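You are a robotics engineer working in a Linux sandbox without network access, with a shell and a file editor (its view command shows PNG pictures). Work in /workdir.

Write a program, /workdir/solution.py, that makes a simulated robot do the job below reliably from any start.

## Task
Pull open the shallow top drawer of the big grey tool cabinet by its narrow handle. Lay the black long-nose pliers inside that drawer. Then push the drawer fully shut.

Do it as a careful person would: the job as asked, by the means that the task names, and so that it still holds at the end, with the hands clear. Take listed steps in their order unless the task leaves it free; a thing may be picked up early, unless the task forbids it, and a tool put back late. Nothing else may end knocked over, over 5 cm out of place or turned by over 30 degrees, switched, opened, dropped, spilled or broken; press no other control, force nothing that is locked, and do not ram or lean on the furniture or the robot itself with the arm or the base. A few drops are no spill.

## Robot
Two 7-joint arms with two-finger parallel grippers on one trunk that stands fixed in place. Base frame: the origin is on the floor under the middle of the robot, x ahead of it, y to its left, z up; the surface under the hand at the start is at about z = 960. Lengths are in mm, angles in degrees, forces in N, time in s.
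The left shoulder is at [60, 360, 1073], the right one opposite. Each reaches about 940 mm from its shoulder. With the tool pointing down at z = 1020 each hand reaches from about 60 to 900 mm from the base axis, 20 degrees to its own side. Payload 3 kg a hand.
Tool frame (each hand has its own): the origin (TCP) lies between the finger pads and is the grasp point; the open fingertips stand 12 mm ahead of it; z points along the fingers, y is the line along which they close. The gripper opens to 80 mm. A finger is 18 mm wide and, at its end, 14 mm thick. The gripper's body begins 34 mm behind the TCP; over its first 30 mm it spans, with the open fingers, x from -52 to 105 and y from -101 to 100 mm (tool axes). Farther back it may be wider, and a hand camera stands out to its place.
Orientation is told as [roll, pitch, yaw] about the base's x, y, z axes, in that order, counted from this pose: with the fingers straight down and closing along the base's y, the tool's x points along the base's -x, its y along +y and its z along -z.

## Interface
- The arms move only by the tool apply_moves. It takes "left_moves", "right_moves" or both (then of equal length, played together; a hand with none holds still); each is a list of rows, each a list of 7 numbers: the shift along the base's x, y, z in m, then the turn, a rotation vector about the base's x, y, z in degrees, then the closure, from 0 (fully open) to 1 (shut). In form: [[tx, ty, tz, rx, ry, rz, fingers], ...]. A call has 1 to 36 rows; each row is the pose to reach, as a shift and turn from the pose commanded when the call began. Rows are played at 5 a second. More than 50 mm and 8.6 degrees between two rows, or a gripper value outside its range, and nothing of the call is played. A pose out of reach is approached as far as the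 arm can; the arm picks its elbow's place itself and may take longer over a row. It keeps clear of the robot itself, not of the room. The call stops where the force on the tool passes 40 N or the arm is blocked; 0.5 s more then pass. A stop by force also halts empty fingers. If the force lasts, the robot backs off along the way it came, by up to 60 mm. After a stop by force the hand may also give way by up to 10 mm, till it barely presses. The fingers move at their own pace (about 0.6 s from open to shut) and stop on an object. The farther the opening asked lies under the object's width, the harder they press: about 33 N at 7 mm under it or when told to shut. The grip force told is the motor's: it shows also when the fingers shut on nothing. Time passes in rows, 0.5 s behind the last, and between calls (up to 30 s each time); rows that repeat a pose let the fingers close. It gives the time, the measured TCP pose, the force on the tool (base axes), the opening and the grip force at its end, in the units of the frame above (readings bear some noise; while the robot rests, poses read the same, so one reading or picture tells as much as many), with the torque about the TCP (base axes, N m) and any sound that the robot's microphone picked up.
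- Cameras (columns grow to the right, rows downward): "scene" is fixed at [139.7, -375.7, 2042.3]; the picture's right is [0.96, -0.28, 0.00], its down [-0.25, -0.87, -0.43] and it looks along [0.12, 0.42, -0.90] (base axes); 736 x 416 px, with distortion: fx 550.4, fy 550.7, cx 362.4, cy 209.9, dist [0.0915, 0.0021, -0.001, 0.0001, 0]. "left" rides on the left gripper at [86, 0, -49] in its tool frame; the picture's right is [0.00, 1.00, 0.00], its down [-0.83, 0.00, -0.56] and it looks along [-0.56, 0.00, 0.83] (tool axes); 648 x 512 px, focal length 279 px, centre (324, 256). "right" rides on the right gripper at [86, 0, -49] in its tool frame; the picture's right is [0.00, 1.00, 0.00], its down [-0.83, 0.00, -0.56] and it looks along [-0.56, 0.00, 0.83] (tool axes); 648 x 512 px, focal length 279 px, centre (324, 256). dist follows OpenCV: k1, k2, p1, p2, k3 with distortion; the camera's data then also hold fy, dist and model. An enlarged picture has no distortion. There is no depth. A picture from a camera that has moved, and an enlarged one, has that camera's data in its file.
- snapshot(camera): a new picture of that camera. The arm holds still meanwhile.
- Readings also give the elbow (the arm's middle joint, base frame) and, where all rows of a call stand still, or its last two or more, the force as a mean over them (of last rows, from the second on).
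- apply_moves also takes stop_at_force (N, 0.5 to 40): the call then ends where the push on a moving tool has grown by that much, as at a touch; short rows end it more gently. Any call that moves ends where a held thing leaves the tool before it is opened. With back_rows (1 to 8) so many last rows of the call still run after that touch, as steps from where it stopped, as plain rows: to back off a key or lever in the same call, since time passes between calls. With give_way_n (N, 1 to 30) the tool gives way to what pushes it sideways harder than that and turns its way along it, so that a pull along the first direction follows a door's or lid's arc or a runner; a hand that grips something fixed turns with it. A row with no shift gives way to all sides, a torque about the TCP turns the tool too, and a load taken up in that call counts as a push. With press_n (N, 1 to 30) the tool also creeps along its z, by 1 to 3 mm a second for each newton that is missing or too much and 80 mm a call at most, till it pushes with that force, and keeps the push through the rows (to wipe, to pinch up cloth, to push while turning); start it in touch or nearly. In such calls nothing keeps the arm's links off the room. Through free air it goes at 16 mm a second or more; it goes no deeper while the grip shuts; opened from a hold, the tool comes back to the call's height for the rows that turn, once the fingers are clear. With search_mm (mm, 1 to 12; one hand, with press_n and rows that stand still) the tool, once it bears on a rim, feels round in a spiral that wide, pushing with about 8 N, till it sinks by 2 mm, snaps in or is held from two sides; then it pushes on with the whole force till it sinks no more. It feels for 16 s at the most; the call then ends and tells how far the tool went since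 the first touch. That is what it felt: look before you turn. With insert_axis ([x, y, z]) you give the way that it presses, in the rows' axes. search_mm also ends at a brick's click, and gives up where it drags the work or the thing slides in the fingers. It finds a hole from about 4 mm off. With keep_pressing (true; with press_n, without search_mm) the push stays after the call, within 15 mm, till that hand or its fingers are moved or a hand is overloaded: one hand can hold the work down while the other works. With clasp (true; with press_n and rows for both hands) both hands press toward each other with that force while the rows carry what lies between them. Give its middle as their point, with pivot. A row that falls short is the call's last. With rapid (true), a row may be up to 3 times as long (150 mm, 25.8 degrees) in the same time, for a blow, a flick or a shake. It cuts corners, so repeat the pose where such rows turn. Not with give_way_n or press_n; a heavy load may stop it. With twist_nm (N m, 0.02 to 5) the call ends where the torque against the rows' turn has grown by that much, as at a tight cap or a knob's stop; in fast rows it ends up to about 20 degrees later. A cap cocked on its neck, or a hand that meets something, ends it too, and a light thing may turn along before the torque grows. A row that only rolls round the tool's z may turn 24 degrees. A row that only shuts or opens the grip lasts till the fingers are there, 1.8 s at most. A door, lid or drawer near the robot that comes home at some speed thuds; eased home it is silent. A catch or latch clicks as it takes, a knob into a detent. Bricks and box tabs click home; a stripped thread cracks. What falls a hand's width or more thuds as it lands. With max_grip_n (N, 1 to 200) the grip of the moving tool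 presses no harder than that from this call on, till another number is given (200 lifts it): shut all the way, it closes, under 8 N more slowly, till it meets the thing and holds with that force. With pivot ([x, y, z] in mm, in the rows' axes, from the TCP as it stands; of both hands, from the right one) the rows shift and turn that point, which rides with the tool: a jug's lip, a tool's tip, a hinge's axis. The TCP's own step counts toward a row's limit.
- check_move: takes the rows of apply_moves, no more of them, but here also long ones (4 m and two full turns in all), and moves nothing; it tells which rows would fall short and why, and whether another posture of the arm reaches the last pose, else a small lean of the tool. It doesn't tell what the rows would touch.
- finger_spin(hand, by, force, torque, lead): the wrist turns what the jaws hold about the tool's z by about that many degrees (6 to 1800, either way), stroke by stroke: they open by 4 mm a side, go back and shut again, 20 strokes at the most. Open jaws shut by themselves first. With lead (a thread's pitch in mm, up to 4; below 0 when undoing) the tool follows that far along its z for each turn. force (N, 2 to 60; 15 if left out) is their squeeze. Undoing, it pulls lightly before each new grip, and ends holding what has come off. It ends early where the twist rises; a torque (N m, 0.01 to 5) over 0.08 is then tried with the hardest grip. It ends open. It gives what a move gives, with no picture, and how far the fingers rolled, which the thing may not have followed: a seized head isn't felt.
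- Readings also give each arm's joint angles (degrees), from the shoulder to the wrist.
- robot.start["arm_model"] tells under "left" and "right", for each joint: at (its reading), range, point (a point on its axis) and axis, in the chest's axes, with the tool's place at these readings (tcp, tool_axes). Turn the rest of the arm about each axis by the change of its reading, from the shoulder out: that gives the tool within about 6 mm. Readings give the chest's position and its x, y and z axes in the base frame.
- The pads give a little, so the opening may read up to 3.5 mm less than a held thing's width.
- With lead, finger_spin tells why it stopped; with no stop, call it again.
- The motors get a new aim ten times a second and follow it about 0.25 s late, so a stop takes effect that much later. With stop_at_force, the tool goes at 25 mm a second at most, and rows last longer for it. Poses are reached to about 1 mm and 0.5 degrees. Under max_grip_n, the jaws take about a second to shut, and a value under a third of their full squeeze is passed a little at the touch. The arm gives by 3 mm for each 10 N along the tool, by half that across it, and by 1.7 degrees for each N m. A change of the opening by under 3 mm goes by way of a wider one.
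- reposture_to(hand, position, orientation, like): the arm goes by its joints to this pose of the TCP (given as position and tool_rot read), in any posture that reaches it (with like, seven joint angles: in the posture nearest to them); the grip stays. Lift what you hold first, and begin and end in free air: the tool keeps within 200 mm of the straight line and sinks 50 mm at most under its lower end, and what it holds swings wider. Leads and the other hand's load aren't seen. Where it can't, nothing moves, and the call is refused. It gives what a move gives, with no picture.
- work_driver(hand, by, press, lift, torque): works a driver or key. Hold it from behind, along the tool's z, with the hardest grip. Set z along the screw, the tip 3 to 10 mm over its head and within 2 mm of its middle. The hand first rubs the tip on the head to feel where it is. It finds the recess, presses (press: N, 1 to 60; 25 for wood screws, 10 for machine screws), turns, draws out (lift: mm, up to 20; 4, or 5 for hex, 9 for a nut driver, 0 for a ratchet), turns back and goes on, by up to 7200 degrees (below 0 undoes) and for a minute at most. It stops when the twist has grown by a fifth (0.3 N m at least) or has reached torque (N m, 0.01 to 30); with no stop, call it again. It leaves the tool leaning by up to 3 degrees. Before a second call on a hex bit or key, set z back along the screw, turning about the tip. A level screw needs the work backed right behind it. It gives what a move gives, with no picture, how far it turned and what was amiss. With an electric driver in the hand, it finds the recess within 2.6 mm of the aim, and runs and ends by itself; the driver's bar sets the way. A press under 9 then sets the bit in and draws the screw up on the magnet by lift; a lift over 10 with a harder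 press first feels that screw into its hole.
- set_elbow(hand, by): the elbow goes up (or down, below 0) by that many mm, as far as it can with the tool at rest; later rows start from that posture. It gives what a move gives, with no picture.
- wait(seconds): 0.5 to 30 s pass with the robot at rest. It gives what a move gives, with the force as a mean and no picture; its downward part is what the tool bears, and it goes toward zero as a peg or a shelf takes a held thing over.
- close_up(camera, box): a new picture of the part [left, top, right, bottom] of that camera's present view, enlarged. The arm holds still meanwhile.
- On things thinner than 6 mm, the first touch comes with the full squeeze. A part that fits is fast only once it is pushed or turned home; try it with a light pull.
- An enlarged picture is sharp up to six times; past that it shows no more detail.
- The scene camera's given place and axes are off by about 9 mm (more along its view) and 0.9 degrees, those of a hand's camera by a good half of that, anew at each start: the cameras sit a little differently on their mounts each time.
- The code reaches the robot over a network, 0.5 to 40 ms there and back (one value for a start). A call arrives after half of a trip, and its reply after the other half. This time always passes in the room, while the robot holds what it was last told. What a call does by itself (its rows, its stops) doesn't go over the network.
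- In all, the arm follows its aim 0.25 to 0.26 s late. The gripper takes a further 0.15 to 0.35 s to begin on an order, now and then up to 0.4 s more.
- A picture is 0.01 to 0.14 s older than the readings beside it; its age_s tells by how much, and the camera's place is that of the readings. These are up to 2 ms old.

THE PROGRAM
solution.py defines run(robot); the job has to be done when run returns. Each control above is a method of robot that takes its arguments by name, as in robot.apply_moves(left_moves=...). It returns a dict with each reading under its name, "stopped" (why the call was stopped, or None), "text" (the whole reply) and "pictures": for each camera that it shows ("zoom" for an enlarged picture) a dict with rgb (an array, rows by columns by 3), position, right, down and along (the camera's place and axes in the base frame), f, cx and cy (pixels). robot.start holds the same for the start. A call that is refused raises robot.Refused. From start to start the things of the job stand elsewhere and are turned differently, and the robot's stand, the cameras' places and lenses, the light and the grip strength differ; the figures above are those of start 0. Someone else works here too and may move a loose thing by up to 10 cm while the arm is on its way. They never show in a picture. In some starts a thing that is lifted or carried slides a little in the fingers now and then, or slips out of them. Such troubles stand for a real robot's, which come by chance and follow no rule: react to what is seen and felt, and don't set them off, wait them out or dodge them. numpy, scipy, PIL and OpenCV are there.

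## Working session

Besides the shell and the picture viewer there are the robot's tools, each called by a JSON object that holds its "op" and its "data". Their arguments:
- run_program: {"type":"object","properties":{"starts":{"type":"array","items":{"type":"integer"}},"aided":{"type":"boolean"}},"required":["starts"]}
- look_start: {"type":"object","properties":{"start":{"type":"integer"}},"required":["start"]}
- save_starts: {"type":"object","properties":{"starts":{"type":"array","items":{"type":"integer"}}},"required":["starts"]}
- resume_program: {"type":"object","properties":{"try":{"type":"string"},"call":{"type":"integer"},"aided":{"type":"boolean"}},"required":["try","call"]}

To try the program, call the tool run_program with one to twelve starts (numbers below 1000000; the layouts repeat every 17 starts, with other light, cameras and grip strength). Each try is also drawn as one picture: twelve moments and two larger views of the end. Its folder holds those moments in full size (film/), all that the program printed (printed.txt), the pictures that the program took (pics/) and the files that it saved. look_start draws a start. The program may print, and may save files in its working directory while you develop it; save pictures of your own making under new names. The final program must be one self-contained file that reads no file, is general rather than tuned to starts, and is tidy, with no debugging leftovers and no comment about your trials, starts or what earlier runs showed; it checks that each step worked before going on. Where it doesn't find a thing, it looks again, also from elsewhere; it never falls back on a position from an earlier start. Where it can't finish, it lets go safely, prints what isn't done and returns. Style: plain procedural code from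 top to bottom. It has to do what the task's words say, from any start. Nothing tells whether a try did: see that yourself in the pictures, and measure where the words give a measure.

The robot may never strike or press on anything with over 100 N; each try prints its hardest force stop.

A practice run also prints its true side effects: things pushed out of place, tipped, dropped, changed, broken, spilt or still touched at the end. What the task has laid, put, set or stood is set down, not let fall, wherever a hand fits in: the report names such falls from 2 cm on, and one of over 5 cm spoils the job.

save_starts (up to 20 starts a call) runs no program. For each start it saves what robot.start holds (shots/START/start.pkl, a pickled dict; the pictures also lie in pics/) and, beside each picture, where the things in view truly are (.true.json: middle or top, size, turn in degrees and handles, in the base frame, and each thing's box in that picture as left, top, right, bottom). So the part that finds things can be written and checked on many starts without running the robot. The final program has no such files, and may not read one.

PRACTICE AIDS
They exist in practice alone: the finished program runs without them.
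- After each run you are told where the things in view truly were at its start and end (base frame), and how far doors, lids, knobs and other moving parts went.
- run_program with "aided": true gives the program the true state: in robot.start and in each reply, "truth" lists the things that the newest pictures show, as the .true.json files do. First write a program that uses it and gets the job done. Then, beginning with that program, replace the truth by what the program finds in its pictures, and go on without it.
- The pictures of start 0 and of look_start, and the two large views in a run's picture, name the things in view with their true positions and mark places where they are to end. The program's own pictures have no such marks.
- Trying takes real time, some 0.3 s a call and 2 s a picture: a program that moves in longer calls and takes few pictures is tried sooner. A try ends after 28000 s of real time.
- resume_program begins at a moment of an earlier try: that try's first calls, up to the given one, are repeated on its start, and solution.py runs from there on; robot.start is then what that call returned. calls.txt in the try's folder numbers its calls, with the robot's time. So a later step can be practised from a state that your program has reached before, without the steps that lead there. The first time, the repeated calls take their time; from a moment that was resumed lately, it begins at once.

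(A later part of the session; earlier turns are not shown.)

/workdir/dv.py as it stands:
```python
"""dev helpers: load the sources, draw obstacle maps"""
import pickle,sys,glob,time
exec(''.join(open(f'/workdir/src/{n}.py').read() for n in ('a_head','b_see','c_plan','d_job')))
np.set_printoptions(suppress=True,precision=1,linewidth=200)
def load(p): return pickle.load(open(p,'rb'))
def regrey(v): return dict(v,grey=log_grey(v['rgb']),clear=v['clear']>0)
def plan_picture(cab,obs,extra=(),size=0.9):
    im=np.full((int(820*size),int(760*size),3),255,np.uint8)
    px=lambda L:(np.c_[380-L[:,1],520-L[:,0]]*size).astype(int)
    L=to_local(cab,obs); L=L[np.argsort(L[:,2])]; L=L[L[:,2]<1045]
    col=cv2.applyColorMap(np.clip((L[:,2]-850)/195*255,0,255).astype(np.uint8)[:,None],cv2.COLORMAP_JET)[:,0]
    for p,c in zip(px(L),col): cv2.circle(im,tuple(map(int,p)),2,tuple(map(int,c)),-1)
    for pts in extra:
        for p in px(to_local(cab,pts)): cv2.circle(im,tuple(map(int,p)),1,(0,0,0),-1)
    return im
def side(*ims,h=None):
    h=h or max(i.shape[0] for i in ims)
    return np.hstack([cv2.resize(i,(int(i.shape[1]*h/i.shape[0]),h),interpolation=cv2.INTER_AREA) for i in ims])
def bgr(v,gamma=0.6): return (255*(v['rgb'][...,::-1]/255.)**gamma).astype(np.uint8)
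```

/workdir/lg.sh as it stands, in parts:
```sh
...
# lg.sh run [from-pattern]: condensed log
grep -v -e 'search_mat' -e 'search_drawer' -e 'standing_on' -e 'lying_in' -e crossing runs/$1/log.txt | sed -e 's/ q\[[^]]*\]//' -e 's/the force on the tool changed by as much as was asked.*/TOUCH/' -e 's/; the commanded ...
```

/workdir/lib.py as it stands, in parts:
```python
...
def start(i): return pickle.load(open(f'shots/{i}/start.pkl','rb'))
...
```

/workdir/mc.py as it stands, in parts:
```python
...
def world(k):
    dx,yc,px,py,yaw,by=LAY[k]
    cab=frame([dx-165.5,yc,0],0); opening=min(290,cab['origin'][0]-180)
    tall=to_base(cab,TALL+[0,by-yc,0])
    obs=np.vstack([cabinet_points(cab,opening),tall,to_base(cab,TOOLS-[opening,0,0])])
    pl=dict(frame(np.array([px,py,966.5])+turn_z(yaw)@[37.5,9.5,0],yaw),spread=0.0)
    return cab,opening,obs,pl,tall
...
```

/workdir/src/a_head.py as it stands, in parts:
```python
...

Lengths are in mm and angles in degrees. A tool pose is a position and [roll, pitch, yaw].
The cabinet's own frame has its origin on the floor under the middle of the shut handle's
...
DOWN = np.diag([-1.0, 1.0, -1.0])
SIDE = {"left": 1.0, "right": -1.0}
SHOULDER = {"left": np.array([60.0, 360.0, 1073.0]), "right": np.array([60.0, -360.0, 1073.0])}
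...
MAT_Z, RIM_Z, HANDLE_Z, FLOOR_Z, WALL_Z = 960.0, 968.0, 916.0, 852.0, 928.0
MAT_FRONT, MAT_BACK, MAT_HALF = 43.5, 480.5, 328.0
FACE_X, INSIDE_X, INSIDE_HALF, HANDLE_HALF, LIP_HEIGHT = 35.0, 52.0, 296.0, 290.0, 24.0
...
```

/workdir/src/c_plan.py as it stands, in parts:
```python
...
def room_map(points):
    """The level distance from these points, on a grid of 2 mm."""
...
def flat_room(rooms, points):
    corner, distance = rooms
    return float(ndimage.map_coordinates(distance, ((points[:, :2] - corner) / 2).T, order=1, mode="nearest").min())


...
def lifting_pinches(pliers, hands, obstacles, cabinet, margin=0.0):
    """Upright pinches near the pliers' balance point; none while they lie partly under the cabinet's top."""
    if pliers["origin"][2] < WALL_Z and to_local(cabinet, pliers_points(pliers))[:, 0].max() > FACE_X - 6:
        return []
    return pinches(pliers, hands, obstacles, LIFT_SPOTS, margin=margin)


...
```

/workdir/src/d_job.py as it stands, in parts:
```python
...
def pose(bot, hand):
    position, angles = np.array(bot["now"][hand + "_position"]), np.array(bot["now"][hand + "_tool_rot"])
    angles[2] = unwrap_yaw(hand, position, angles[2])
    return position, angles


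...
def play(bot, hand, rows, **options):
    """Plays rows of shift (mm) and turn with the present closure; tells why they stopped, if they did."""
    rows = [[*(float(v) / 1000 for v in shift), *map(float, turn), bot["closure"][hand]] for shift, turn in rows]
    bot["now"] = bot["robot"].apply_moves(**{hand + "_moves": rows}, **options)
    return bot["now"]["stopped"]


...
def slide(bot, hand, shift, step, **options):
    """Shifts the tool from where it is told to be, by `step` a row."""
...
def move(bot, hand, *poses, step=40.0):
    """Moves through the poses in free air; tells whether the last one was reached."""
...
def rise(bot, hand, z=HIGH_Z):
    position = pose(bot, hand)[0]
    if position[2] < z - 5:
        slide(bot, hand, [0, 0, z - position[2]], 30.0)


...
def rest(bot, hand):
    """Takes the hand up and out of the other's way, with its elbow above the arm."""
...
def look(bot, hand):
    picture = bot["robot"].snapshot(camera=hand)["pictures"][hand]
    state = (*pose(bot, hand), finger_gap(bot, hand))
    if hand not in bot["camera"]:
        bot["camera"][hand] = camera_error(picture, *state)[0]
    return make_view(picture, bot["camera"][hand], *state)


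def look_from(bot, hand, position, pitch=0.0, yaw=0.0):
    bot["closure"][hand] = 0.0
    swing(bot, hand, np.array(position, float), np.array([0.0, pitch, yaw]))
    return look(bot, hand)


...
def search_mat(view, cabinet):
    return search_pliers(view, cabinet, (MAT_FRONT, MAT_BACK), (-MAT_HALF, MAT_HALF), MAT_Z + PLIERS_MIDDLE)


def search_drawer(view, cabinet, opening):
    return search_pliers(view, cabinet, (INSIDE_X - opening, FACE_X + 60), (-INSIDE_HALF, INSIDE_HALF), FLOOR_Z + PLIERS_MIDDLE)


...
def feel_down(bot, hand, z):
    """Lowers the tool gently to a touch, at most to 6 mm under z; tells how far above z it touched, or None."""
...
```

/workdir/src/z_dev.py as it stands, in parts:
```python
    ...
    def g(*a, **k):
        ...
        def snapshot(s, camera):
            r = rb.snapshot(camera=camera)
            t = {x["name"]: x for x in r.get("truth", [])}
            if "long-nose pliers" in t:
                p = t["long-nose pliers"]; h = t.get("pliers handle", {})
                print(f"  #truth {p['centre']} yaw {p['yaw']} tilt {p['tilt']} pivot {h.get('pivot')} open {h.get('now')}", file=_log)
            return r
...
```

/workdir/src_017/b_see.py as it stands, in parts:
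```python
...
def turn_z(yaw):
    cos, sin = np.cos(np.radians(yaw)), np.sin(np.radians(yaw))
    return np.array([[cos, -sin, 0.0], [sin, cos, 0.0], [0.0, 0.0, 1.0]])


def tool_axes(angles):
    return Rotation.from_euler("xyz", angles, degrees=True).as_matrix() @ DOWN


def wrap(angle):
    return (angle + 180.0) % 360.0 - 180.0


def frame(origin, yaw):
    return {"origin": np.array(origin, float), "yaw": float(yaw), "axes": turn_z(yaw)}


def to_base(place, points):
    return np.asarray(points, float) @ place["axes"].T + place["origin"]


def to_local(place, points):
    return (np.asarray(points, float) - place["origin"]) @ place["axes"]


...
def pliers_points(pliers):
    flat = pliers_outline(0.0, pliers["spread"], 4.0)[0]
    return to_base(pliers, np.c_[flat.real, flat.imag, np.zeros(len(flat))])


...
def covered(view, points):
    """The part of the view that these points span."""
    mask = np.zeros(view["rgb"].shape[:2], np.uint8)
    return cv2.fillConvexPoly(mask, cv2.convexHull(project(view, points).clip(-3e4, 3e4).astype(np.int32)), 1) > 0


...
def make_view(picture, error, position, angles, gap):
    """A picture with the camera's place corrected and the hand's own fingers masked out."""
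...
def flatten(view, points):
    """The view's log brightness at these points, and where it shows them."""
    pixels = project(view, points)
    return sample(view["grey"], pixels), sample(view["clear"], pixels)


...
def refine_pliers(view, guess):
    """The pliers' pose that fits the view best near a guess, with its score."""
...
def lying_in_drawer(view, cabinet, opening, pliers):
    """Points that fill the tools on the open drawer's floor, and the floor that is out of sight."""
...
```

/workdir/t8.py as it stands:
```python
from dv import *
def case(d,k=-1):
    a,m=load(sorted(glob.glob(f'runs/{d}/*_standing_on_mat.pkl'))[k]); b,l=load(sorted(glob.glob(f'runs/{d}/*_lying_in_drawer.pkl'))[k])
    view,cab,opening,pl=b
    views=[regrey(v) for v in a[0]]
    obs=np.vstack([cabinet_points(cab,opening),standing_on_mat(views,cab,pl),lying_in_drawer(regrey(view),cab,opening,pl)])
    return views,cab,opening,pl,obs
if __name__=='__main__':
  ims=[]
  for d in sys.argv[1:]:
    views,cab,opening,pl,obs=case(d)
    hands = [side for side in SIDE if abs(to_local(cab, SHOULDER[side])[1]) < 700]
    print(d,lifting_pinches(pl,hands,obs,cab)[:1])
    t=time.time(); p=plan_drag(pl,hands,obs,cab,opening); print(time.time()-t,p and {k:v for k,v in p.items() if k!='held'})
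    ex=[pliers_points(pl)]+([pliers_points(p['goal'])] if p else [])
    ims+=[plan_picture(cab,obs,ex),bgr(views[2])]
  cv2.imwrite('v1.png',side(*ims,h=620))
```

```bash
cd /workdir && cat runs/021_start109/pics/050_right.json; grep -h camera_error runs/021_start109/log.txt; cat > t9.py <<'EOF'
"""collect mat-level second looks"""
from dv import *
import json,re,os
from PIL import Image
nums=lambda s:[float(x) for x in re.findall(r'-?\d+\.?\d*',s)]
def pics(d):
    out=[]
    for j in sorted(glob.glob(d+'/pics/*_[lr]*.json')):
        c=json.load(open(j)); out.append((j,c))
    return out
def picture(j):
    c=json.load(open(j)); p={k:(np.array(v,float) if isinstance(v,list) else v) for k,v in c.items()}
    p['rgb']=np.array(Image.open(j[:-4]+'png').convert('RGB')); return p
def second_looks(d):
    L=open(d+'/log.txt').read().split('\n'); P=pics(d); errs={}; last=None; exp=None; out=[]; used=-1; truth=None
    for i,l in enumerate(L):
        m=re.match(r'\s+[\d.]+ ([lr]) n\d+ (\[.*?\]) (\[.*?\]) F.*? g([\d.]+)',l)
        if m: last=(m[1],np.array(nums(m[2])),np.array(nums(m[3])),float(m[4]))
        if 'camera_error' in l: errs[last[0]]=np.array(nums(l.split('->')[1])[:3])
        if '#truth' in l: truth=nums(l.replace('#truth',''))
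        if '*search_near' in l:
            v=nums(l.split('->')[1]); s=dict(frame(v[:3],v[3]),spread=v[4],score=v[5])
            if last[1][2]-v[2]<20:
                cam=last[1]+tool_axes(last[2])@[86,0,-49]
                k=next((k for k,(j,c) in enumerate(P) if k>used and np.linalg.norm(np.array(c['position'])-cam)<12),None)
                if k is None: continue
                used=k
                out.append((P[k][0],make_view(picture(P[k][0]),errs[last[0]],*last[1:]),exp,s,truth,last))
            else: exp=s
    return out
if __name__=='__main__':
  for d in sorted(glob.glob('runs/01[89]_*')+glob.glob('runs/02[01]_*')):
    for n,(j,view,exp,s,truth,last) in enumerate(second_looks(d)):
        if n>5: break
        r=refine_pliers(view,exp)
        tp=np.array(truth[5:7]) if truth and len(truth)>7 else np.zeros(2)
        print(j[5:-5].replace('/pics',''),f"true shift {np.linalg.norm(tp-exp['origin'][:2]):.0f} dyaw {wrap(truth[3]-exp['yaw']):.0f} | search {np.linalg.norm(s['origin']-exp['origin']):.0f} {wrap(s['yaw']-exp['yaw']):.0f} sp{s['spread']:.0f} {s['score']:.2f} | local {np.linalg.norm(r['origin']-exp['origin']):.0f} {wrap(r['yaw']-exp['yaw']):.0f} sp{r['spread']:.0f} {r['score']:.2f}")
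EOF
python3 t9.py
```

```text
{"position": [839.9, 109.7, 1056.5], "right": [0.3882, -0.9216, -0.0026], "down": [-0.9123, -0.3847, 0.1401], "along": [-0.1302, -0.0519, -0.9901], "f": 278.9, "cx": 324.0, "cy": 256.0, "age_s": 0.04}*camera_error -> [[ 0.4 -2.7 -1.4], 0.72]
*camera_error -> [[-5.  -3.8  1.6], 0.70]Traceback (most recent call last):
  File "/workdir/t9.py", line 33, in <module>
    for n,(j,view,exp,s,truth,last) in enumerate(second_looks(d)):
                                                 ~~~~~~~~~~~~^^^
  File "/workdir/t9.py", line 15, in second_looks
    L=open(d+'/log.txt').read().split('\n'); P=pics(d); errs={}; last=None; exp=None; out=[]; used=-1; truth=None
      ~~~~^^^^^^^^^^^^^^
FileNotFoundError: [Errno 2] No such file or directory: 'runs/018_start1/log.txt'
```

```bash
cd /workdir && sed -i "s/  for d in sorted(glob.glob('runs\/01\[89\]_\*')+glob.glob('runs\/02\[01\]_\*')):/  for d in sorted(glob.glob('runs\/01[89]_*')+glob.glob('runs\/02[01]_*')):\n    if not os.path.exists(d+'\/log.txt'): continue/" t9.py && python3 t9.py
```

```text
021_start109/050_right true shift 1 dyaw -0 | search 1 -7 sp16 0.67 | local 0 0 sp1 0.82
021_start109/078_left true shift 0 dyaw -0 | search 1 -8 sp16 0.69 | local 1 -0 sp1 0.79
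021_start109/118_right true shift 2 dyaw -0 | search 1 -7 sp16 0.67 | local 1 -0 sp1 0.82
021_start109/143_left true shift 0 dyaw -0 | search 1 -7 sp16 0.67 | local 1 -0 sp2 0.76
021_start109/181_right true shift 2 dyaw -0 | search 1 -7 sp16 0.67 | local 1 0 sp1 0.82
021_start109/205_left true shift 0 dyaw -0 | search 1 -8 sp16 0.69 | local 1 -1 sp1 0.78
021_start110/040_left true shift 0 dyaw -0 | search 2 0 sp1 0.82 | local 2 0 sp1 0.82
021_start111/040_left true shift 1 dyaw 0 | search 1 0 sp1 0.86 | local 1 0 sp1 0.84
021_start112/052_left true shift 2 dyaw -0 | search 7 0 sp1 0.80 | local 7 -0 sp0 0.78
021_start113/041_left true shift 2 dyaw -0 | search 2 0 sp1 0.79 | local 2 0 sp1 0.79
021_start114/040_left true shift 1 dyaw 0 | search 6 -1 sp1 0.71 | local 3 -0 sp1 0.70
021_start115/041_left true shift 3 dyaw -1 | search 6 -0 sp1 0.75 | local 6 -0 sp1 0.75
021_start116/040_left true shift 2 dyaw 0 | search 2 0 sp1 0.85 | local 1 -0 sp2 0.86
021_start117/058_left true shift 3 dyaw 6 | search 6 -1 sp10 0.75 | local 7 -1 sp10 0.75
021_start117/101_left true shift 2 dyaw 5 | search 5 1 sp10 0.62 | local 1 0 sp10 0.59
021_start117/141_left true shift 3 dyaw 5 | search 4 1 sp10 0.61 | local 1 1 sp10 0.59
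021_start118/040_left true shift 35 dyaw 30 | search 31 18 sp7 0.52 | local 5 -3 sp0 0.25
021_start118/058_left true shift 3 dyaw 8 | search 2 -1 sp17 0.74 | local 1 -0 sp17 0.70
021_start4/064_left true shift 1 dyaw 5 | search 0 1 sp7 0.86 | local 0 0 sp4 0.78
021_start4/087_left true shift 0 dyaw 0 | search 2 0 sp1 0.84 | local 2 0 sp1 0.84
021_start4/113_left true shift 1 dyaw 0 | search 3 0 sp2 0.76 | local 2 0 sp2 0.76
021_start4/132_left true shift 1 dyaw 0 | search 1 -0 sp1 0.76 | local 1 0 sp1 0.76
021_start4/158_left true shift 0 dyaw 1 | search 2 -0 sp3 0.76 | local 1 0 sp3 0.77
021_start5/046_left true shift 0 dyaw 0 | search 4 -3 sp2 0.54 | local 0 -0 sp3 0.58
021_start5/069_left true shift 70 dyaw -28 | search 36 -8 sp22 0.26 | local 3 -1 sp1 0.05
```

```bash
cd /workdir && cat mkexp.sh exp_drag.py
```

```text
#!/bin/bash
cat src/a_head.py src/b_see.py src/c_plan.py src/d_job.py > solution.py
echo "TRIALS = $2" >> solution.py
cat $1 >> solution.py
python -c "import solution; print('built')"

def truth_pliers(bot, hand):
    r = bot["robot"].snapshot(camera=hand)
    t = {x["name"]: x for x in r["truth"]}
    p = t.get("long-nose pliers"); h = t.get("pliers handle", {})
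    return p, h.get("pivot"), h.get("now")

def run(robot):
    bot = {"robot": robot, "now": robot.start, "closure": {"left": 0.0, "right": 0.0}, "camera": {}, "holding": None}
    hand = "left"
    t = {x["name"]: x for x in robot.start["truth"]}
    c = np.array(t["long-nose pliers"]["centre"], float)
    rest(bot, "right")
    look_from(bot, hand, [400, 50, 1350], -15.0)
    move(bot, hand, (np.array([c[0], c[1], 1100]), np.zeros(3)))
    for s, y, skew, gap, pitch, f0, force in TRIALS:
        ok = False
        for attempt in range(3):
            bot["closure"][hand] = 0.0
            rise(bot, hand, 1070)
            p, pv, op = truth_pliers(bot, hand)
            if pv is None or p is None or p["tilt"] > 5:
                print("lost", p, pv); return
            pl = dict(frame([pv[0], pv[1], 966.5], p["yaw"] - op / 2), spread=op)
            position, angles = pinch_pose(pl, hand, (s, y, 0, 0), f0, pitch, skew)
            swing(bot, hand, position + [0, 0, 150], angles); move(bot, hand, (position + [0, 0, 75], angles))
            pl = search_near(look(bot, hand), pl)
            position, angles = pinch_pose(pl, hand, (s, y, 0, 0), f0, pitch, skew)
            bot["closure"][hand] = 1 - gap / 80
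            move(bot, hand, (position + [0, 0, 45], angles), step=8.0)
            slide(bot, hand, np.append((position - pose(bot, hand)[0])[:2], -10.0), 10.0)
            touch = feel_down(bot, hand, position[2])
            p2, pv2, _ = truth_pliers(bot, hand)
            if touch is not None and abs(touch) < 3 and pv2 is not None and np.linalg.norm(np.subtract(pv2, pv)) < 5:
                ok = True
                break
            print("  touch", touch, pv, pv2)
        if not ok:
            continue
        at, ang = pose(bot, hand)
        bot["closure"][hand] = 1.0
        play(bot, hand, [(np.zeros(3), np.zeros(3))] * 3, max_grip_n=force)
        g0, f = finger_gap(bot, hand), bot["now"]["left_finger_force"]
        def state():
            p, pv, op = truth_pliers(bot, hand)
            rel = np.round((np.array(pv if pv else p["centre"]) - pose(bot, hand)[0]) @ turn_z(pose(bot, hand)[1][2])).astype(int)
            return f"g{finger_gap(bot, hand):.1f} {rel[0]},{rel[1]} yaw{wrap(p['yaw'] - pose(bot, hand)[1][2]):.0f} t{p['tilt']} o{op}"
        out = [state()]
        if g0 > 3:
            home = np.array([690.0, 100, at[2] + 1.5]) + turn_z(YAW) @ [s + 38, y, 0]
            a2 = ang + [0, 0, wrap(YAW + f0 - ang[2])]
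            move(bot, hand, (at + [-70, 0, 1.5], ang), (home + [0, 40, 0], a2 + [0, 0, 15]), (home, a2), step=12.0)
            out.append(state())
        print(f"s{s} y{y} k{skew} p{pitch} f{f0} F{f:.0f} dz{at[2] - position[2]:.1f}:", " > ".join(out))
        bot["closure"][hand] = 1 - gap / 80
        play(bot, hand, [(np.zeros(3), np.zeros(3))], max_grip_n=200)
        slide(bot, hand, [0, 0, 30], 10.0)
```

```bash
cd /workdir && cat > exp_press.py <<'EOF'

def truth_pliers(bot, hand):
    r = bot["robot"].snapshot(camera=hand)
    t = {x["name"]: x for x in r["truth"]}
    p = t.get("long-nose pliers"); h = t.get("pliers handle", {})
    return p, h.get("pivot"), h.get("now")

def run(robot):
    bot = {"robot": robot, "now": robot.start, "closure": {"left": 0.0, "right": 0.0}, "camera": {}, "holding": None}
    hand = "left"
    t = {x["name"]: x for x in robot.start["truth"]}
    c = np.array(t["long-nose pliers"]["centre"], float)
    rest(bot, "right")
    look_from(bot, hand, [400, 50, 1350], -15.0)
    move(bot, hand, (np.array([c[0], c[1], 1100]), np.zeros(3)))
    for s, y, gap, roll, force, direction in TRIALS:
        rise(bot, hand, 1070)
        p, pv, op = truth_pliers(bot, hand)
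        if pv is None or p is None or p["tilt"] > 5:
            print("lost", p, pv); return
        pl = dict(frame([pv[0], pv[1], 966.5], p["yaw"] - op / 2), spread=op)
        spot = to_base(pl, turn_z(-np.sign(y) * op / 2) @ [s, y, 6.5])
        angles = np.array([roll, 0.0, 0.0]); axes = tool_axes(angles)
        tip = np.array([0, -(gap / 2 + (7 if roll == 0 else 11)) if gap else 0, 12.0])
        position = spot - axes @ tip
        bot["closure"][hand] = 1 - gap / 80
        move(bot, hand, (np.append(position[:2], 1070), angles), (position + [0, 0, 35], angles), step=20.0)
        slide(bot, hand, np.append((position - pose(bot, hand)[0])[:2], -10.0), 10.0)
        touch = feel_down(bot, hand, position[2])
        p1, pv1, o1 = truth_pliers(bot, hand)
        if touch is None:
            print("no touch"); continue
        home = np.array([730.0, 90.0, 0]) - [*p["centre"][:2], 0]
        shift = turn_z(pl["yaw"] + direction) @ [50.0, 0, 0]
        if shift @ home < 0: shift = -shift
        at = pose(bot, hand)[0]
        play(bot, hand, [(np.zeros(3), np.zeros(3))] * 3 + [(shift * (k + 1) / 8, np.zeros(3)) for k in range(8)], press_n=force)
        f = bot["now"]["left_wrist_force"]; went = pose(bot, hand)[0] - at
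        slide(bot, hand, [0, 0, 40], 10.0)
        p2, pv2, o2 = truth_pliers(bot, hand)
        pl2 = dict(frame([pv2[0], pv2[1], 966.5], p2["yaw"] - o2 / 2), spread=o2)
        spot2 = to_base(pl2, turn_z(-np.sign(y) * o2 / 2) @ [s, y, 6.5])
        print(f"s{s} y{y} gap{gap} roll{roll} F{force} dir{direction}: touch {touch:.1f} hand {np.round(went)} spot {np.round(spot2 - spot)[:2]} dyaw {wrap(pl2['yaw'] - pl['yaw']):.0f} open {op}>{o2} tilt {p2['tilt']} force {f}")
EOF
./mkexp.sh exp_press.py "[(0,0,0,0,5,0),(0,0,80,0,10,0),(-58,20.5,80,0,5,0),(-58,20.5,80,15,10,90),(-88,-22,80,15,5,0),(0,0,80,20,5,90),(-110,20.6,80,20,10,0),(-58,-20.5,80,0,3,90),(-22,0,80,15,15,0)]"
```

```text
built
```

{"op": "run_program", "data": {"starts": [11], "aided": true}}

```text
start 11: the program ran to its end; ended at 108 s after 93 calls; force stops 1, the hardest at 47 N; side effects: none; picture: runs/022_start11/film.png
truly, at the start (base frame, mm): top tool cabinet drawer middle [701.0, -130.0, 872.0], slid to 0.0 (shut 0.0, open 375.0); long-nose pliers middle [681.0, 59.0, 966.0], turned 74.0 degrees; hand brush middle [660.0, -212.0, 999.0], turned -90.0 degrees; pliers handle middle [658.0, 57.0, 966.0], turned to -0.0 degrees (shut 0.0, open 30.0); dustpan middle [860.0, -262.0, 992.0], turned -90.0 degrees
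truly, at the end (base frame, mm): top tool cabinet drawer middle [701.0, -130.0, 872.0], slid to 0.0 (shut 0.0, open 375.0); long-nose pliers middle [682.0, 82.0, 966.0], turned 45.0 degrees; pliers handle middle [656.0, 99.0, 966.0], turned to 9.5 degrees (shut 0.0, open 30.0); pinion gear middle [903.0, 412.0, 912.0], turned -9.0 degrees; second tool cabinet drawer middle [701.0, -130.0, 779.0], slid to 0.0 (shut 0.0, open 375.0); shaft collar middle [906.0, 381.0, 832.0], turned 176.0 degrees; parts scale tare button middle [574.0, 395.0, 759.0], slid to -0.0 (shut 0.0, open 2.0); pinion gear middle [908.0, 443.0, 912.0], turned 115.0 degrees; top right small parts cabinet drawer middle [950.0, 413.0, 925.0], slid to 0.0 (shut 0.0, open 117.0); hand brush middle [660.0, -212.0, 999.0], turned -90.0 degrees; shaft collar middle [904.0, 416.0, 832.0], turned -103.0 degrees; pinion gear middle [938.0, 445.0, 912.0], turned 85.0 degrees; parts scale middle [660.0, 450.0, 749.0], turned -90.0 degrees; shaft collar middle [935.0, 410.0, 832.0], turned 45.0 degrees; middle right small parts cabinet drawer middle [950.0, 413.0, 847.0], slid to 0.0 (shut 0.0, open 117.0); shaft collar middle [906.0, 444.0, 832.0], turned 40.0 degrees
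truly, parts that move: top tool cabinet drawer slides from 0 (shut) to 375 (open) mm: 0 at the start, 0 to 0 on the way, 0 at the end; pliers handle turns from 0 (shut) to 30 (open) degrees: -0 at the start, -0 to 12.6 on the way, 9.5 at the end; second tool cabinet drawer slides from 0 (shut) to 375 (open) mm: 0 at the start, 0 to 0 on the way, 0 at the end; third tool cabinet drawer slides from 0 (shut) to 375 (open) mm: 0 at the start, 0 to 0 on the way, 0 at the end; parts scale tare button slides from 0 (shut) to 2 (open) mm: -0 at the start, -0 to -0 on the way, -0 at the end; top right small parts cabinet drawer slides from 0 (shut) to 117 (open) mm: 0 at the start, 0 to 0 on the way, 0 at the end; middle right small parts cabinet drawer slides from 0 (shut) to 117 (open) mm: 0 at the start, 0 to 0 on the way, 0 at the end; bottom right small parts cabinet drawer slides from 0 (shut) to 117 (open) mm: 0 at the start, 0 to 0 on the way, 0 at the end
s0 y0 gap0 roll0 F5 dir0: touch -2.2 hand [14. 47. -1.] spot [14. 47.] dyaw 1 open -0.0>0.0 tilt 0 force [0.2, -2.1, 4.8]
s0 y0 gap80 roll0 F10 dir0: touch -2.3 hand [ -4. -22.  -1.] spot [ -5. -22.] dyaw -6 open 0.0>12.6 tilt 0 force [2.4, 1.6, 1.3]
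s-58 y20.5 gap80 roll0 F5 dir0: touch -0.5 hand [18. 44. -0.] spot [15. 42.] dyaw -11 open 12.6>12.5 tilt 0 force [-0.6, -3.0, 5.5]
s-58 y20.5 gap80 roll15 F10 dir90: touch -0.4 hand [ 43. -24.  -2.] spot [ 43. -24.] dyaw 0 open 12.5>12.3 tilt 0 force [-3.0, 2.1, 12.5]
s-88 y-22 gap80 roll15 F5 dir0: touch -0.1 hand [-26. -40.  -1.] spot [-27. -41.] dyaw -1 open 12.3>12.3 tilt 0 force [2.3, 1.8, 8.1]
s0 y0 gap80 roll20 F5 dir90: touch -1.3 hand [-41.  28.  -1.] spot [-41.  29.] dyaw 15 open 12.3>-0.0 tilt 0 force [2.6, 1.1, 3.6]
s-110 y20.6 gap80 roll20 F10 dir0: touch -0.9 hand [16. 47. -2.] spot [15. 47.] dyaw -9 open -0.0>0.0 tilt 0 force [-1.5, -3.4, 5.6]
s-58 y-20.5 gap80 roll0 F3 dir90: touch -0.6 hand [ 44. -23.  -3.] spot [-1. -5.] dyaw -18 open 0.0>0.9 tilt 0 force [-0.5, 0.9, 3.2]
s-22 y0 gap80 roll15 F15 dir0: touch -2.4 hand [-32. -30.  -2.] spot [-37. -31.] dyaw -4 open 0.9>9.5 tilt 0 force [5.5, 4.0, 18.1]
```

```bash
cd /workdir
cp -r src src_021; cat > t10.py <<'EOF'
from mc import *
for k in (0,2,3,4,5,7,15):
    cab,opening,obs,pl,tall=world(k); rooms=room_map(obs[np.abs(obs[:,2]-960)<12])
    hands=[s for s in SIDE if abs(to_local(cab,SHOULDER[s])[1])<700]
    row=[]
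    for yaw in range(0,360,15):
        n=[0,0]
        for x in range(60,470,20):
            for y in range(-20,320,12):
                q=dict(frame(to_base(cab,[x,y,966.5]),yaw),spread=0.); P=pliers_points(q); L=to_local(cab,P)
                if L[:,0].min()>MAT_FRONT and L[:,0].max()<MAT_BACK and np.abs(L[:,1]).max()<MAT_HALF and flat_room(rooms,P)>6:
                    if lifting_pinches(q,hands,obs,cab,3):
                        n[0]+=1; n[1]+=bool(lifting_pinches(q,hands,obs,cab,9))
        row.append(f"{n[0]}/{n[1]}")
    print(k,' '.join(row),flush=True)
EOF
time python3 t10.py
```

```text
0 42/36 48/31 32/23 7/4 1/0 2/0 1/0 5/1 5/0 15/11 28/26 44/36 40/36 27/21 17/10 9/7 10/4 19/11 16/11 13/5 8/5 6/4 18/16 34/27
2 124/106 127/104 103/88 96/85 91/70 100/91 116/101 99/86 96/83 93/76 98/82 111/91 115/96 100/82 88/76 81/69 99/86 127/106 137/120 120/103 108/92 100/86 101/83 109/93
3 34/27 36/27 20/18 5/4 1/0 0/0 0/0 1/0 2/0 10/5 20/17 29/25 34/27 19/15 6/5 4/3 6/2 11/6 8/3 10/1 3/0 1/0 9/7 20/14
4 73/59 77/62 69/58 63/54 56/49 54/46 64/58 60/51 56/48 47/40 49/41 56/47 63/50 57/45 56/45 54/46 67/58 80/69 85/75 71/62 65/55 57/47 50/41 54/46
5 19/11 15/12 8/7 1/1 0/0 0/0 0/0 0/0 0/0 2/0 11/7 14/12 18/12 6/3 0/0 1/0 0/0 0/0 0/0 0/0 0/0 0/0 3/0 9/5
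7 14/7 14/9 6/5 1/0 0/0 0/0 0/0 0/0 0/0 2/0 9/6 12/11 13/10 1/0 0/0 1/0 0/0 0/0 0/0 0/0 0/0 0/0 2/0 8/3
15 39/32 35/26 16/14 4/4 0/0 0/0 1/0 3/1 5/0 11/8 27/22 36/33 36/32 18/15 4/3 6/2 6/4 14/9 13/7 8/4 5/3 1/0 13/9 28/22
real	4m44.006s
user	4m42.987s
sys	0m0.287s
```

```bash
cd /workdir && grep -n -e search_drawer -e lay_in -e 'truth' runs/021_start117/log.txt | cut -c1-150 | head -40; for d in runs/021_start1*; do echo $d $(grep -h search_drawer $d/log.txt | sed 's/.*score://;s/}//' | head -12| tr '\n' ' '); done; ls runs/021_start117/pics/*.png | xargs -n1 basename | tr '\n' ' '
```

```text
2:  #truth [689.0, 154.0, 966.0] yaw -4.0 tilt 0 pivot [727.0, 160.0, 960.0] open -0.0
5:  #truth [689.0, 154.0, 966.0] yaw -4.0 tilt 0 pivot None open None
27:  #truth [689.0, 154.0, 966.0] yaw -4.0 tilt 0 pivot [727.0, 160.0, 960.0] open -0.0
29:  #truth [689.0, 154.0, 966.0] yaw -4.0 tilt 0 pivot [727.0, 160.0, 960.0] open -0.0
31:  #truth [689.0, 154.0, 966.0] yaw -4.0 tilt 0 pivot [727.0, 160.0, 960.0] open -0.0
34:  *search_drawer -> {origin:[257.1 -20.4 858.5], yaw:-87.52, spread:0.00, score:0.48}
41:  #truth [689.0, 154.0, 966.0] yaw -4.0 tilt 0 pivot [727.0, 160.0, 960.0] open -0.0
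51:  #truth [750.0, 120.0, 966.0] yaw 32.0 tilt 0 pivot [778.0, 148.0, 960.0] open 9.9
53:  #truth [750.0, 120.0, 966.0] yaw 32.0 tilt 0 pivot [778.0, 148.0, 960.0] open 9.9
55:  #truth [750.0, 120.0, 966.0] yaw 32.0 tilt 0 pivot [778.0, 148.0, 960.0] open 9.9
58:  *search_drawer -> {origin:[259.2   3.  858.5], yaw:-86.40, spread:0.00, score:0.48}
65:  #truth [750.0, 120.0, 966.0] yaw 32.0 tilt 0 pivot [778.0, 148.0, 960.0] open 9.9
72:  #truth [750.0, 120.0, 966.0] yaw 32.0 tilt 0 pivot [778.0, 148.0, 960.0] open 9.9
85:*lay_in_drawer -> True
88:  #truth [397.0, -55.0, 858.0] yaw 7.0 tilt 0 pivot [434.0, -41.0, 853.0] open 10.1
89:*search_drawer -> {origin:[245.1 148.7 858.5], yaw:93.57, spread:0.00, score:0.45}
91:  #truth [397.0, -55.0, 858.0] yaw 7.0 tilt 0 pivot [434.0, -41.0, 853.0] open 10.1
93:  #truth [397.0, -55.0, 858.0] yaw 7.0 tilt 0 pivot [434.0, -41.0, 853.0] open 10.1
95:  #truth [397.0, -55.0, 858.0] yaw 7.0 tilt 0 pivot [434.0, -41.0, 853.0] open 10.1
98:  *search_drawer -> {origin:[434.3 -40.4 858.5], yaw:0.40, spread:5.91, score:0.49}
100:  #truth [397.0, -55.0, 858.0] yaw 7.0 tilt 0 pivot [434.0, -41.0, 853.0] open 10.1
102:  #truth [397.0, -55.0, 858.0] yaw 7.0 tilt 0 pivot [434.0, -41.0, 853.0] open 10.1
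104:  #truth [397.0, -55.0, 858.0] yaw 7.0 tilt 0 pivot None open None
107:  *search_drawer -> {origin:[258.8 106.1 858.5], yaw:85.42, spread:0.51, score:0.43}
109:  #truth [397.0, -55.0, 858.0] yaw 7.0 tilt 0 pivot [434.0, -41.0, 853.0] open 10.1
111:  #truth [397.0, -55.0, 858.0] yaw 7.0 tilt 0 pivot [434.0, -41.0, 853.0] open 10.1
113:  #truth [397.0, -55.0, 858.0] yaw 7.0 tilt 0 pivot None open None
116:  *search_drawer -> {origin:[436.9 -39.1 858.5], yaw:5.92, spread:7.90, score:0.56}
123:  #truth [397.0, -55.0, 858.0] yaw 7.0 tilt 0 pivot [434.0, -41.0, 853.0] open 10.1
130:  #truth [397.0, -55.0, 858.0] yaw 7.0 tilt 0 pivot [434.0, -41.0, 853.0] open 10.1
142:*lay_in_drawer -> True
145:  #truth [402.0, -48.0, 858.0] yaw 5.0 tilt 0 pivot [439.0, -36.0, 853.0] open 9.8
146:*search_drawer -> {origin:[245.  150.3 858.5], yaw:91.82, spread:6.86, score:0.48}
148:  #truth [402.0, -48.0, 858.0] yaw 5.0 tilt 0 pivot [439.0, -36.0, 853.0] open 9.8
150:  #truth [402.0, -48.0, 858.0] yaw 5.0 tilt 0 pivot [439.0, -36.0, 853.0] open 9.8
152:  #truth [402.0, -48.0, 858.0] yaw 5.0 tilt 0 pivot [439.0, -36.0, 853.0] open 9.8
155:  *search_drawer -> {origin:[257.4  -7.  858.5], yaw:-86.98, spread:0.60, score:0.42}
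157:  #truth [402.0, -48.0, 858.0] yaw 5.0 tilt 0 pivot [439.0, -36.0, 853.0] open 9.8
159:  #truth [402.0, -48.0, 858.0] yaw 5.0 tilt 0 pivot [439.0, -36.0, 853.0] open 9.8
161:  #truth [402.0, -48.0, 858.0] yaw 5.0 tilt 0 pivot None open None
runs/021_start109 0.41 0.41 0.38 0.45 0.41 0.42 0.43 0.43 0.35 0.36 0.44 0.42
runs/021_start110 0.40 0.53
runs/021_start111 0.47 0.56
runs/021_start112 0.46 0.53
runs/021_start113 0.46 0.54
runs/021_start114 0.36 0.55
runs/021_start115 0.43 0.60
runs/021_start116 0.45 0.57
runs/021_start117 0.48 0.48 0.45 0.49 0.43 0.56 0.48 0.42 0.43 0.65 0.55
runs/021_start118 0.46 0.41 0.53
000_left.png 000_right.png 000_scene.png 002_right.png 004_left.png 026_left.png 029_left.png 031_left.png 035_left.png 043_left.png 046_left.png 048_left.png 052_left.png 058_left.png 071_left.png 073_left.png 075_left.png 077_left.png 080_left.png 082_left.png 084_left.png 087_left.png 089_left.png 091_left.png 095_left.png 101_left.png 111_left.png 113_left.png 116_left.png 118_left.png 120_left.png 123_left.png 125_left.png 128_left.png 130_left.png 132_left.png 136_left.png 141_left.png 151_left.png 
```

```bash
cd /workdir && python3 -c "
from dv import *
a=cv2.imread('runs/021_start117/pics/071_left.png'); b=cv2.imread('runs/021_start110/pics/'+sorted(glob.glob('runs/021_start110/pics/*left.png'))[-1].split('/')[-1])
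cv2.imwrite('v1.png',side(a,b,h=600))"
```

```text
(no output)
```

View /workdir/v1.png

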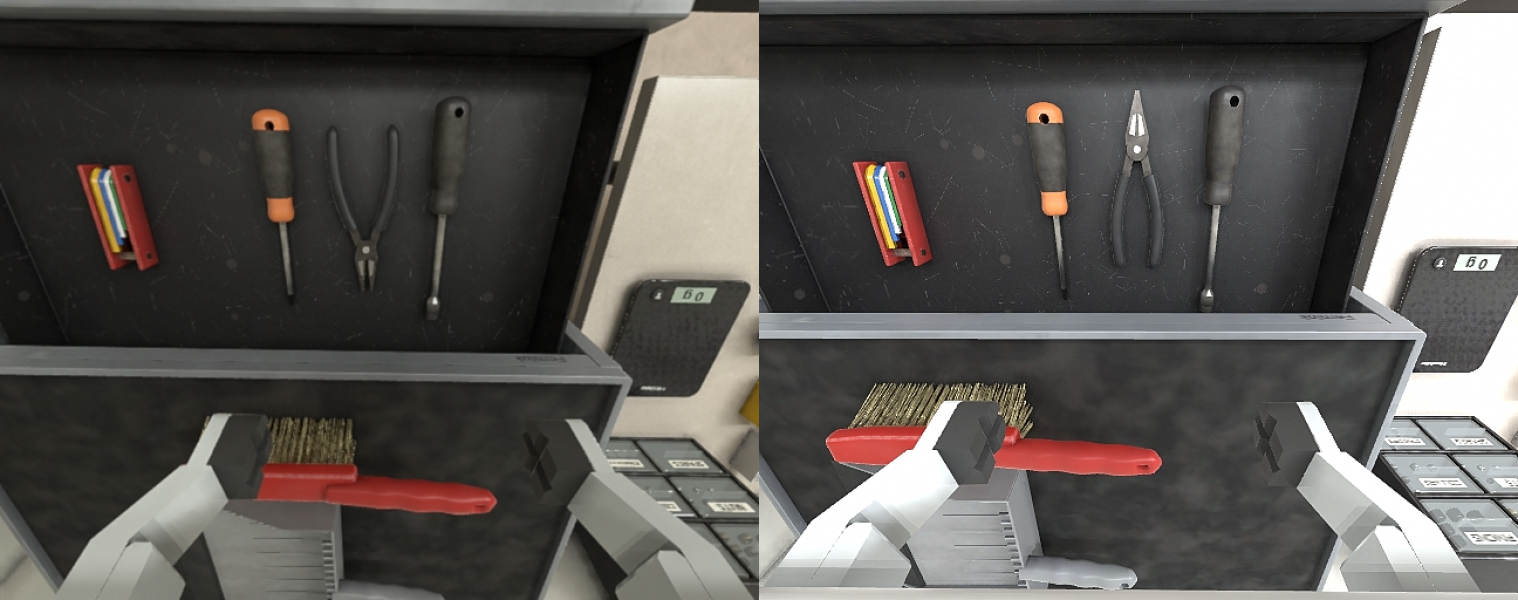

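```bash
cd /workdir && cat > t11.py <<'EOF'
"""dataset of high views: (name, kind, view, cabinet, opening)"""
from t9 import *
CAM=np.array([[0,1,0],[-0.83,0,-0.56],[-0.56,0,0.83]]); CAM[1:]/=np.linalg.norm(CAM[1])
def views_of(d):
    L=open(d+'/log.txt').read().split('\n'); errs={}; last=None; opening=None
    for l in L:
        m=re.match(r'\s+[\d.]+ ([lr]) n\d+ ',l)
        if m: last=m[1]
        if 'camera_error' in l: errs[last]=np.array(nums(l.split('->')[1])[:3])
        if '*open_drawer' in l: opening=nums(l)[0]
    f=sorted(glob.glob(d+'/*lying_in_drawer.pkl'))
    if not f: return
    cab=load(f[0])[0][1]
    for j,c in pics(d)[4:]:
        p=picture(j); h=j.split('_')[-1][0]
        axes=np.array([p['right'],p['down'],p['along']]).T@CAM
        pos=p['position']-axes@[86,0,-49]; ang=Rotation.from_matrix(axes@DOWN.T).as_euler('xyz',degrees=True)
        if pos[2]<1140: continue
        kind='drawer' if abs(ang[1]-10)<1 and pos[2]<1160 else 'mat' if abs(ang[1])<1.5 else None
        if kind: yield j[5:-5].replace('/pics',''),kind,make_view(p,errs[h],pos,ang,80.),cab,opening
if __name__=='__main__':
    data=[]
    for d in sorted(glob.glob('runs/01[357]_*')+glob.glob('runs/021_*')):
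        if not os.path.exists(d+'/log.txt'): continue
        try: v=list(views_of(d))
        except Exception as e: print(d,e); continue
        dr=[x for x in v if x[1]=='drawer']; ma=[x for x in v if x[1]=='mat']
        data+=dr[:1]+dr[1:][-2:]+ma[:2]+ma[2:][-1:]
    pickle.dump(data,open('/tmp/high.pkl','wb')); print(len(data))
EOF
python3 t11.py; cat > t12.py <<'EOF'
from dv import *
data=load('/tmp/high.pkl'); out=[]
for name,kind,view,cab,opening in data:
    if kind not in sys.argv[1:]: continue
    r=search_drawer(view,cab,opening) if kind=='drawer' else search_mat(view,cab)
    out.append(f"{name[:-5]} {r['score']:.2f} {to_local(cab,r['origin'])[:2].round().astype(int)} {r['yaw']:.0f}")
for i in range(0,len(out),3): print(' | '.join(f'{o:42s}' for o in out[i:i+3]))
EOF
time python3 t12.py drawer
```

```text
124
013_start1/025 0.49 [-198  199] 87         | 013_start1/045 0.38 [-194   97] -92        | 013_start1/072 0.52 [-124   78] 179       
013_start2/028_ 0.44 [-52  -4] 3           | 013_start2/046_ 0.43 [ 88 -52] -94         | 013_start3/026 0.46 [-228  168] -86       
015_start0/026 0.44 [-196  131] -87        | 015_start0/053 0.46 [-196  132] -85        | 015_start0/081_ 0.55 [-123   90] 179      
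015_start2/028_ 0.43 [89 13] -94           | 015_start2/230_ 0.65 [-130  111] -152      | 015_start2/243_ 0.60 [-131  108] -149     
015_start3/027 0.41 [-231  151] -85        | 015_start3/153 0.37 [-216   76] 87         | 015_start3/178 0.61 [-114   81] 180       
017_start2/028_ 0.44 [90 13] -94           | 017_start2/073_ 0.44 [90  5] -95           | 017_start2/099_ 0.61 [-132   90] -179     
017_start3/027 0.44 [-222  202] 81         | 017_start3/056 0.44 [-230  218] 85         | 017_start3/085 0.63 [-122   92] 179       
017_start4/026 0.46 [-226  193] 84         | 017_start4/141 0.54 [-128   82] -179       | 017_start4/164 0.54 [-133   79] -180      
017_start5/025 0.43 [-47  -7] 2            | 017_start5/128 0.39 [-215  196] 87         | 017_start5/152 0.37 [-212   94] 96        
017_start6/027 0.38 [-218  194] 87         | 017_start6/054_ 0.55 [-133   74] 176       | 017_start7/025 0.45 [-227   98] -87       
017_start7/106 0.46 [-225  170] 84         | 017_start7/132 0.54 [-127   79] 178        | 021_start109/026 0.40 [-219  198] 79      
021_start109/408_ 0.40 [-226  236] 84      | 021_start109/431 0.41 [-218  208] 78       | 021_start110/025 0.37 [-195  227] 85      
021_start110/051 0.53 [-112   91] 178      | 021_start111/025 0.47 [-232  179] 85       | 021_start111/051 0.56 [-132   76] -179    
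021_start112/037 0.45 [-231  150] -86      | 021_start112/067 0.53 [-130   91] 179      | 021_start113/026 0.47 [-229  128] -86     
021_start113/053 0.54 [-131   80] -180     | 021_start114/025 0.36 [-232   64] -93      | 021_start114/055 0.55 [-148   93] 180     
021_start115/026 0.43 [-226  187] 85       | 021_start115/056 0.60 [-129   90] 180      | 021_start116/025 0.45 [-229  162] 85      
021_start116/051 0.57 [-128   82] -179     | 021_start117/026 0.48 [-226  133] -86      | 021_start117/128 0.65 [-43  96] 1         
021_start117/151 0.55 [-44  94] -2         | 021_start118/025 0.43 [-224  166] 86       | 021_start118/044 0.41 [-225  147] 85      
021_start118/070 0.53 [-26  84] 1          | 021_start4/026 0.43 [-226  232] 83         | 021_start4/145 0.55 [-142   77] 179       
021_start4/168 0.56 [-136   78] -180       | 021_start5/025 0.43 [-48  -9] 2            | 021_start5/055 0.45 [-230  131] -86       
021_start5/073 0.42 [-48  -8] 2           
real	1m0.999s
user	0m57.638s
sys	0m3.628s
```

```bash
cd /workdir && cat > t12.py <<'EOF'
import dv
from dv import *
data=load('/tmp/high.pkl')
POS={'013_start1/072','015_start0/081','015_start2/230','015_start2/243','015_start3/178','017_start2/099','017_start3/085','017_start4/141','017_start4/164','017_start6/054','017_start7/132','021_start110/051','021_start111/051','021_start112/067','021_start113/053','021_start114/055','021_start115/056','021_start116/051','021_start117/128','021_start117/151','021_start118/070','021_start4/145','021_start4/168'}
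def variant(wide,k,fl):
    def edge_field(view, points, blur):
        grey, seen = flatten(view, points)
        cell=np.linalg.norm(points[1,0]-points[0,0])
        slope = ndimage.gaussian_filter(grey, blur, order=(1, 0)) + 1j * ndimage.gaussian_filter(grey, blur, order=(0, 1))
        if wide:
            n=int(wide/cell)|1
            m=lambda a:cv2.resize(cv2.medianBlur(cv2.resize(a,None,fx=5/n,fy=5/n,interpolation=cv2.INTER_AREA),5),a.shape[::-1])
            slope=slope-(m(slope.real.astype(np.float32))+1j*m(slope.imag.astype(np.float32)))
        seen = ndimage.binary_erosion(seen, iterations=2)
        power = np.abs(slope) ** 2
        floor = k * np.median(power[seen]) + fl if seen.any() else 1.0
        return (-slope ** 2 / (power + floor) * seen).astype(np.complex64), seen
    return edge_field
def floor_only(view,cab,opening):
    a,b=INSIDE_X-opening+4,INSIDE_HALF-4
    m=covered(view,to_base(cab,list(itertools.product((a,200),(-b,b),(FLOOR_Z,)))))
    m&=~covered(view,to_base(cab,list(itertools.product((FACE_X-5,300),(-340,340),(WALL_Z,RIM_Z)))))
    return dict(view,clear=view['clear']&m)
for spec in sys.argv[1:]:
    mask,wide,k,fl=eval(spec); dv.edge_field=variant(wide,k,fl); P=[];N=[]
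    for name,kind,view,cab,opening in data:
        if kind!='drawer': continue
        r=search_drawer(floor_only(view,cab,opening) if mask else view,cab,opening)
        (P if name.rsplit('_',1)[0] in POS else N).append(round(r['score'],2))
    print(spec,'pos',sorted(P)[:6],np.median(P),'neg',sorted(N)[-6:],np.median(N),flush=True)
EOF
export OMP_NUM_THREADS=1; (python3 t12.py "1,0,3,2e-5" "1,25,3,2e-5" "1,0,1.5,1e-5" &  python3 t12.py "0,25,3,2e-5" "1,25,1.5,1e-5" "1,25,6,2e-5"; wait)
```

```text
0,25,3,2e-5 pos [0.56, 0.58, 0.58, 0.59, 0.59, 0.59] 0.62 neg [0.45, 0.46, 0.46, 0.46, 0.47, 0.48] 0.42
1,0,3,2e-5 pos [0.53, 0.53, 0.53, 0.53, 0.54, 0.54] 0.55 neg [0.46, 0.46, 0.46, 0.46, 0.46, 0.48] 0.43
1,25,3,2e-5 pos [0.52, 0.57, 0.59, 0.59, 0.6, 0.6] 0.62 neg [0.38, 0.38, 0.38, 0.39, 0.39, 0.39] 0.36
1,25,1.5,1e-5 pos [0.61, 0.61, 0.62, 0.62, 0.63, 0.63] 0.65 neg [0.41, 0.41, 0.42, 0.42, 0.43, 0.45] 0.39
1,0,1.5,1e-5 pos [0.55, 0.56, 0.57, 0.57, 0.58, 0.58] 0.61 neg [0.49, 0.5, 0.5, 0.51, 0.52, 0.52] 0.46
1,25,6,2e-5 pos [0.47, 0.49, 0.53, 0.54, 0.55, 0.55] 0.58 neg [0.35, 0.35, 0.35, 0.35, 0.35, 0.36] 0.32
```

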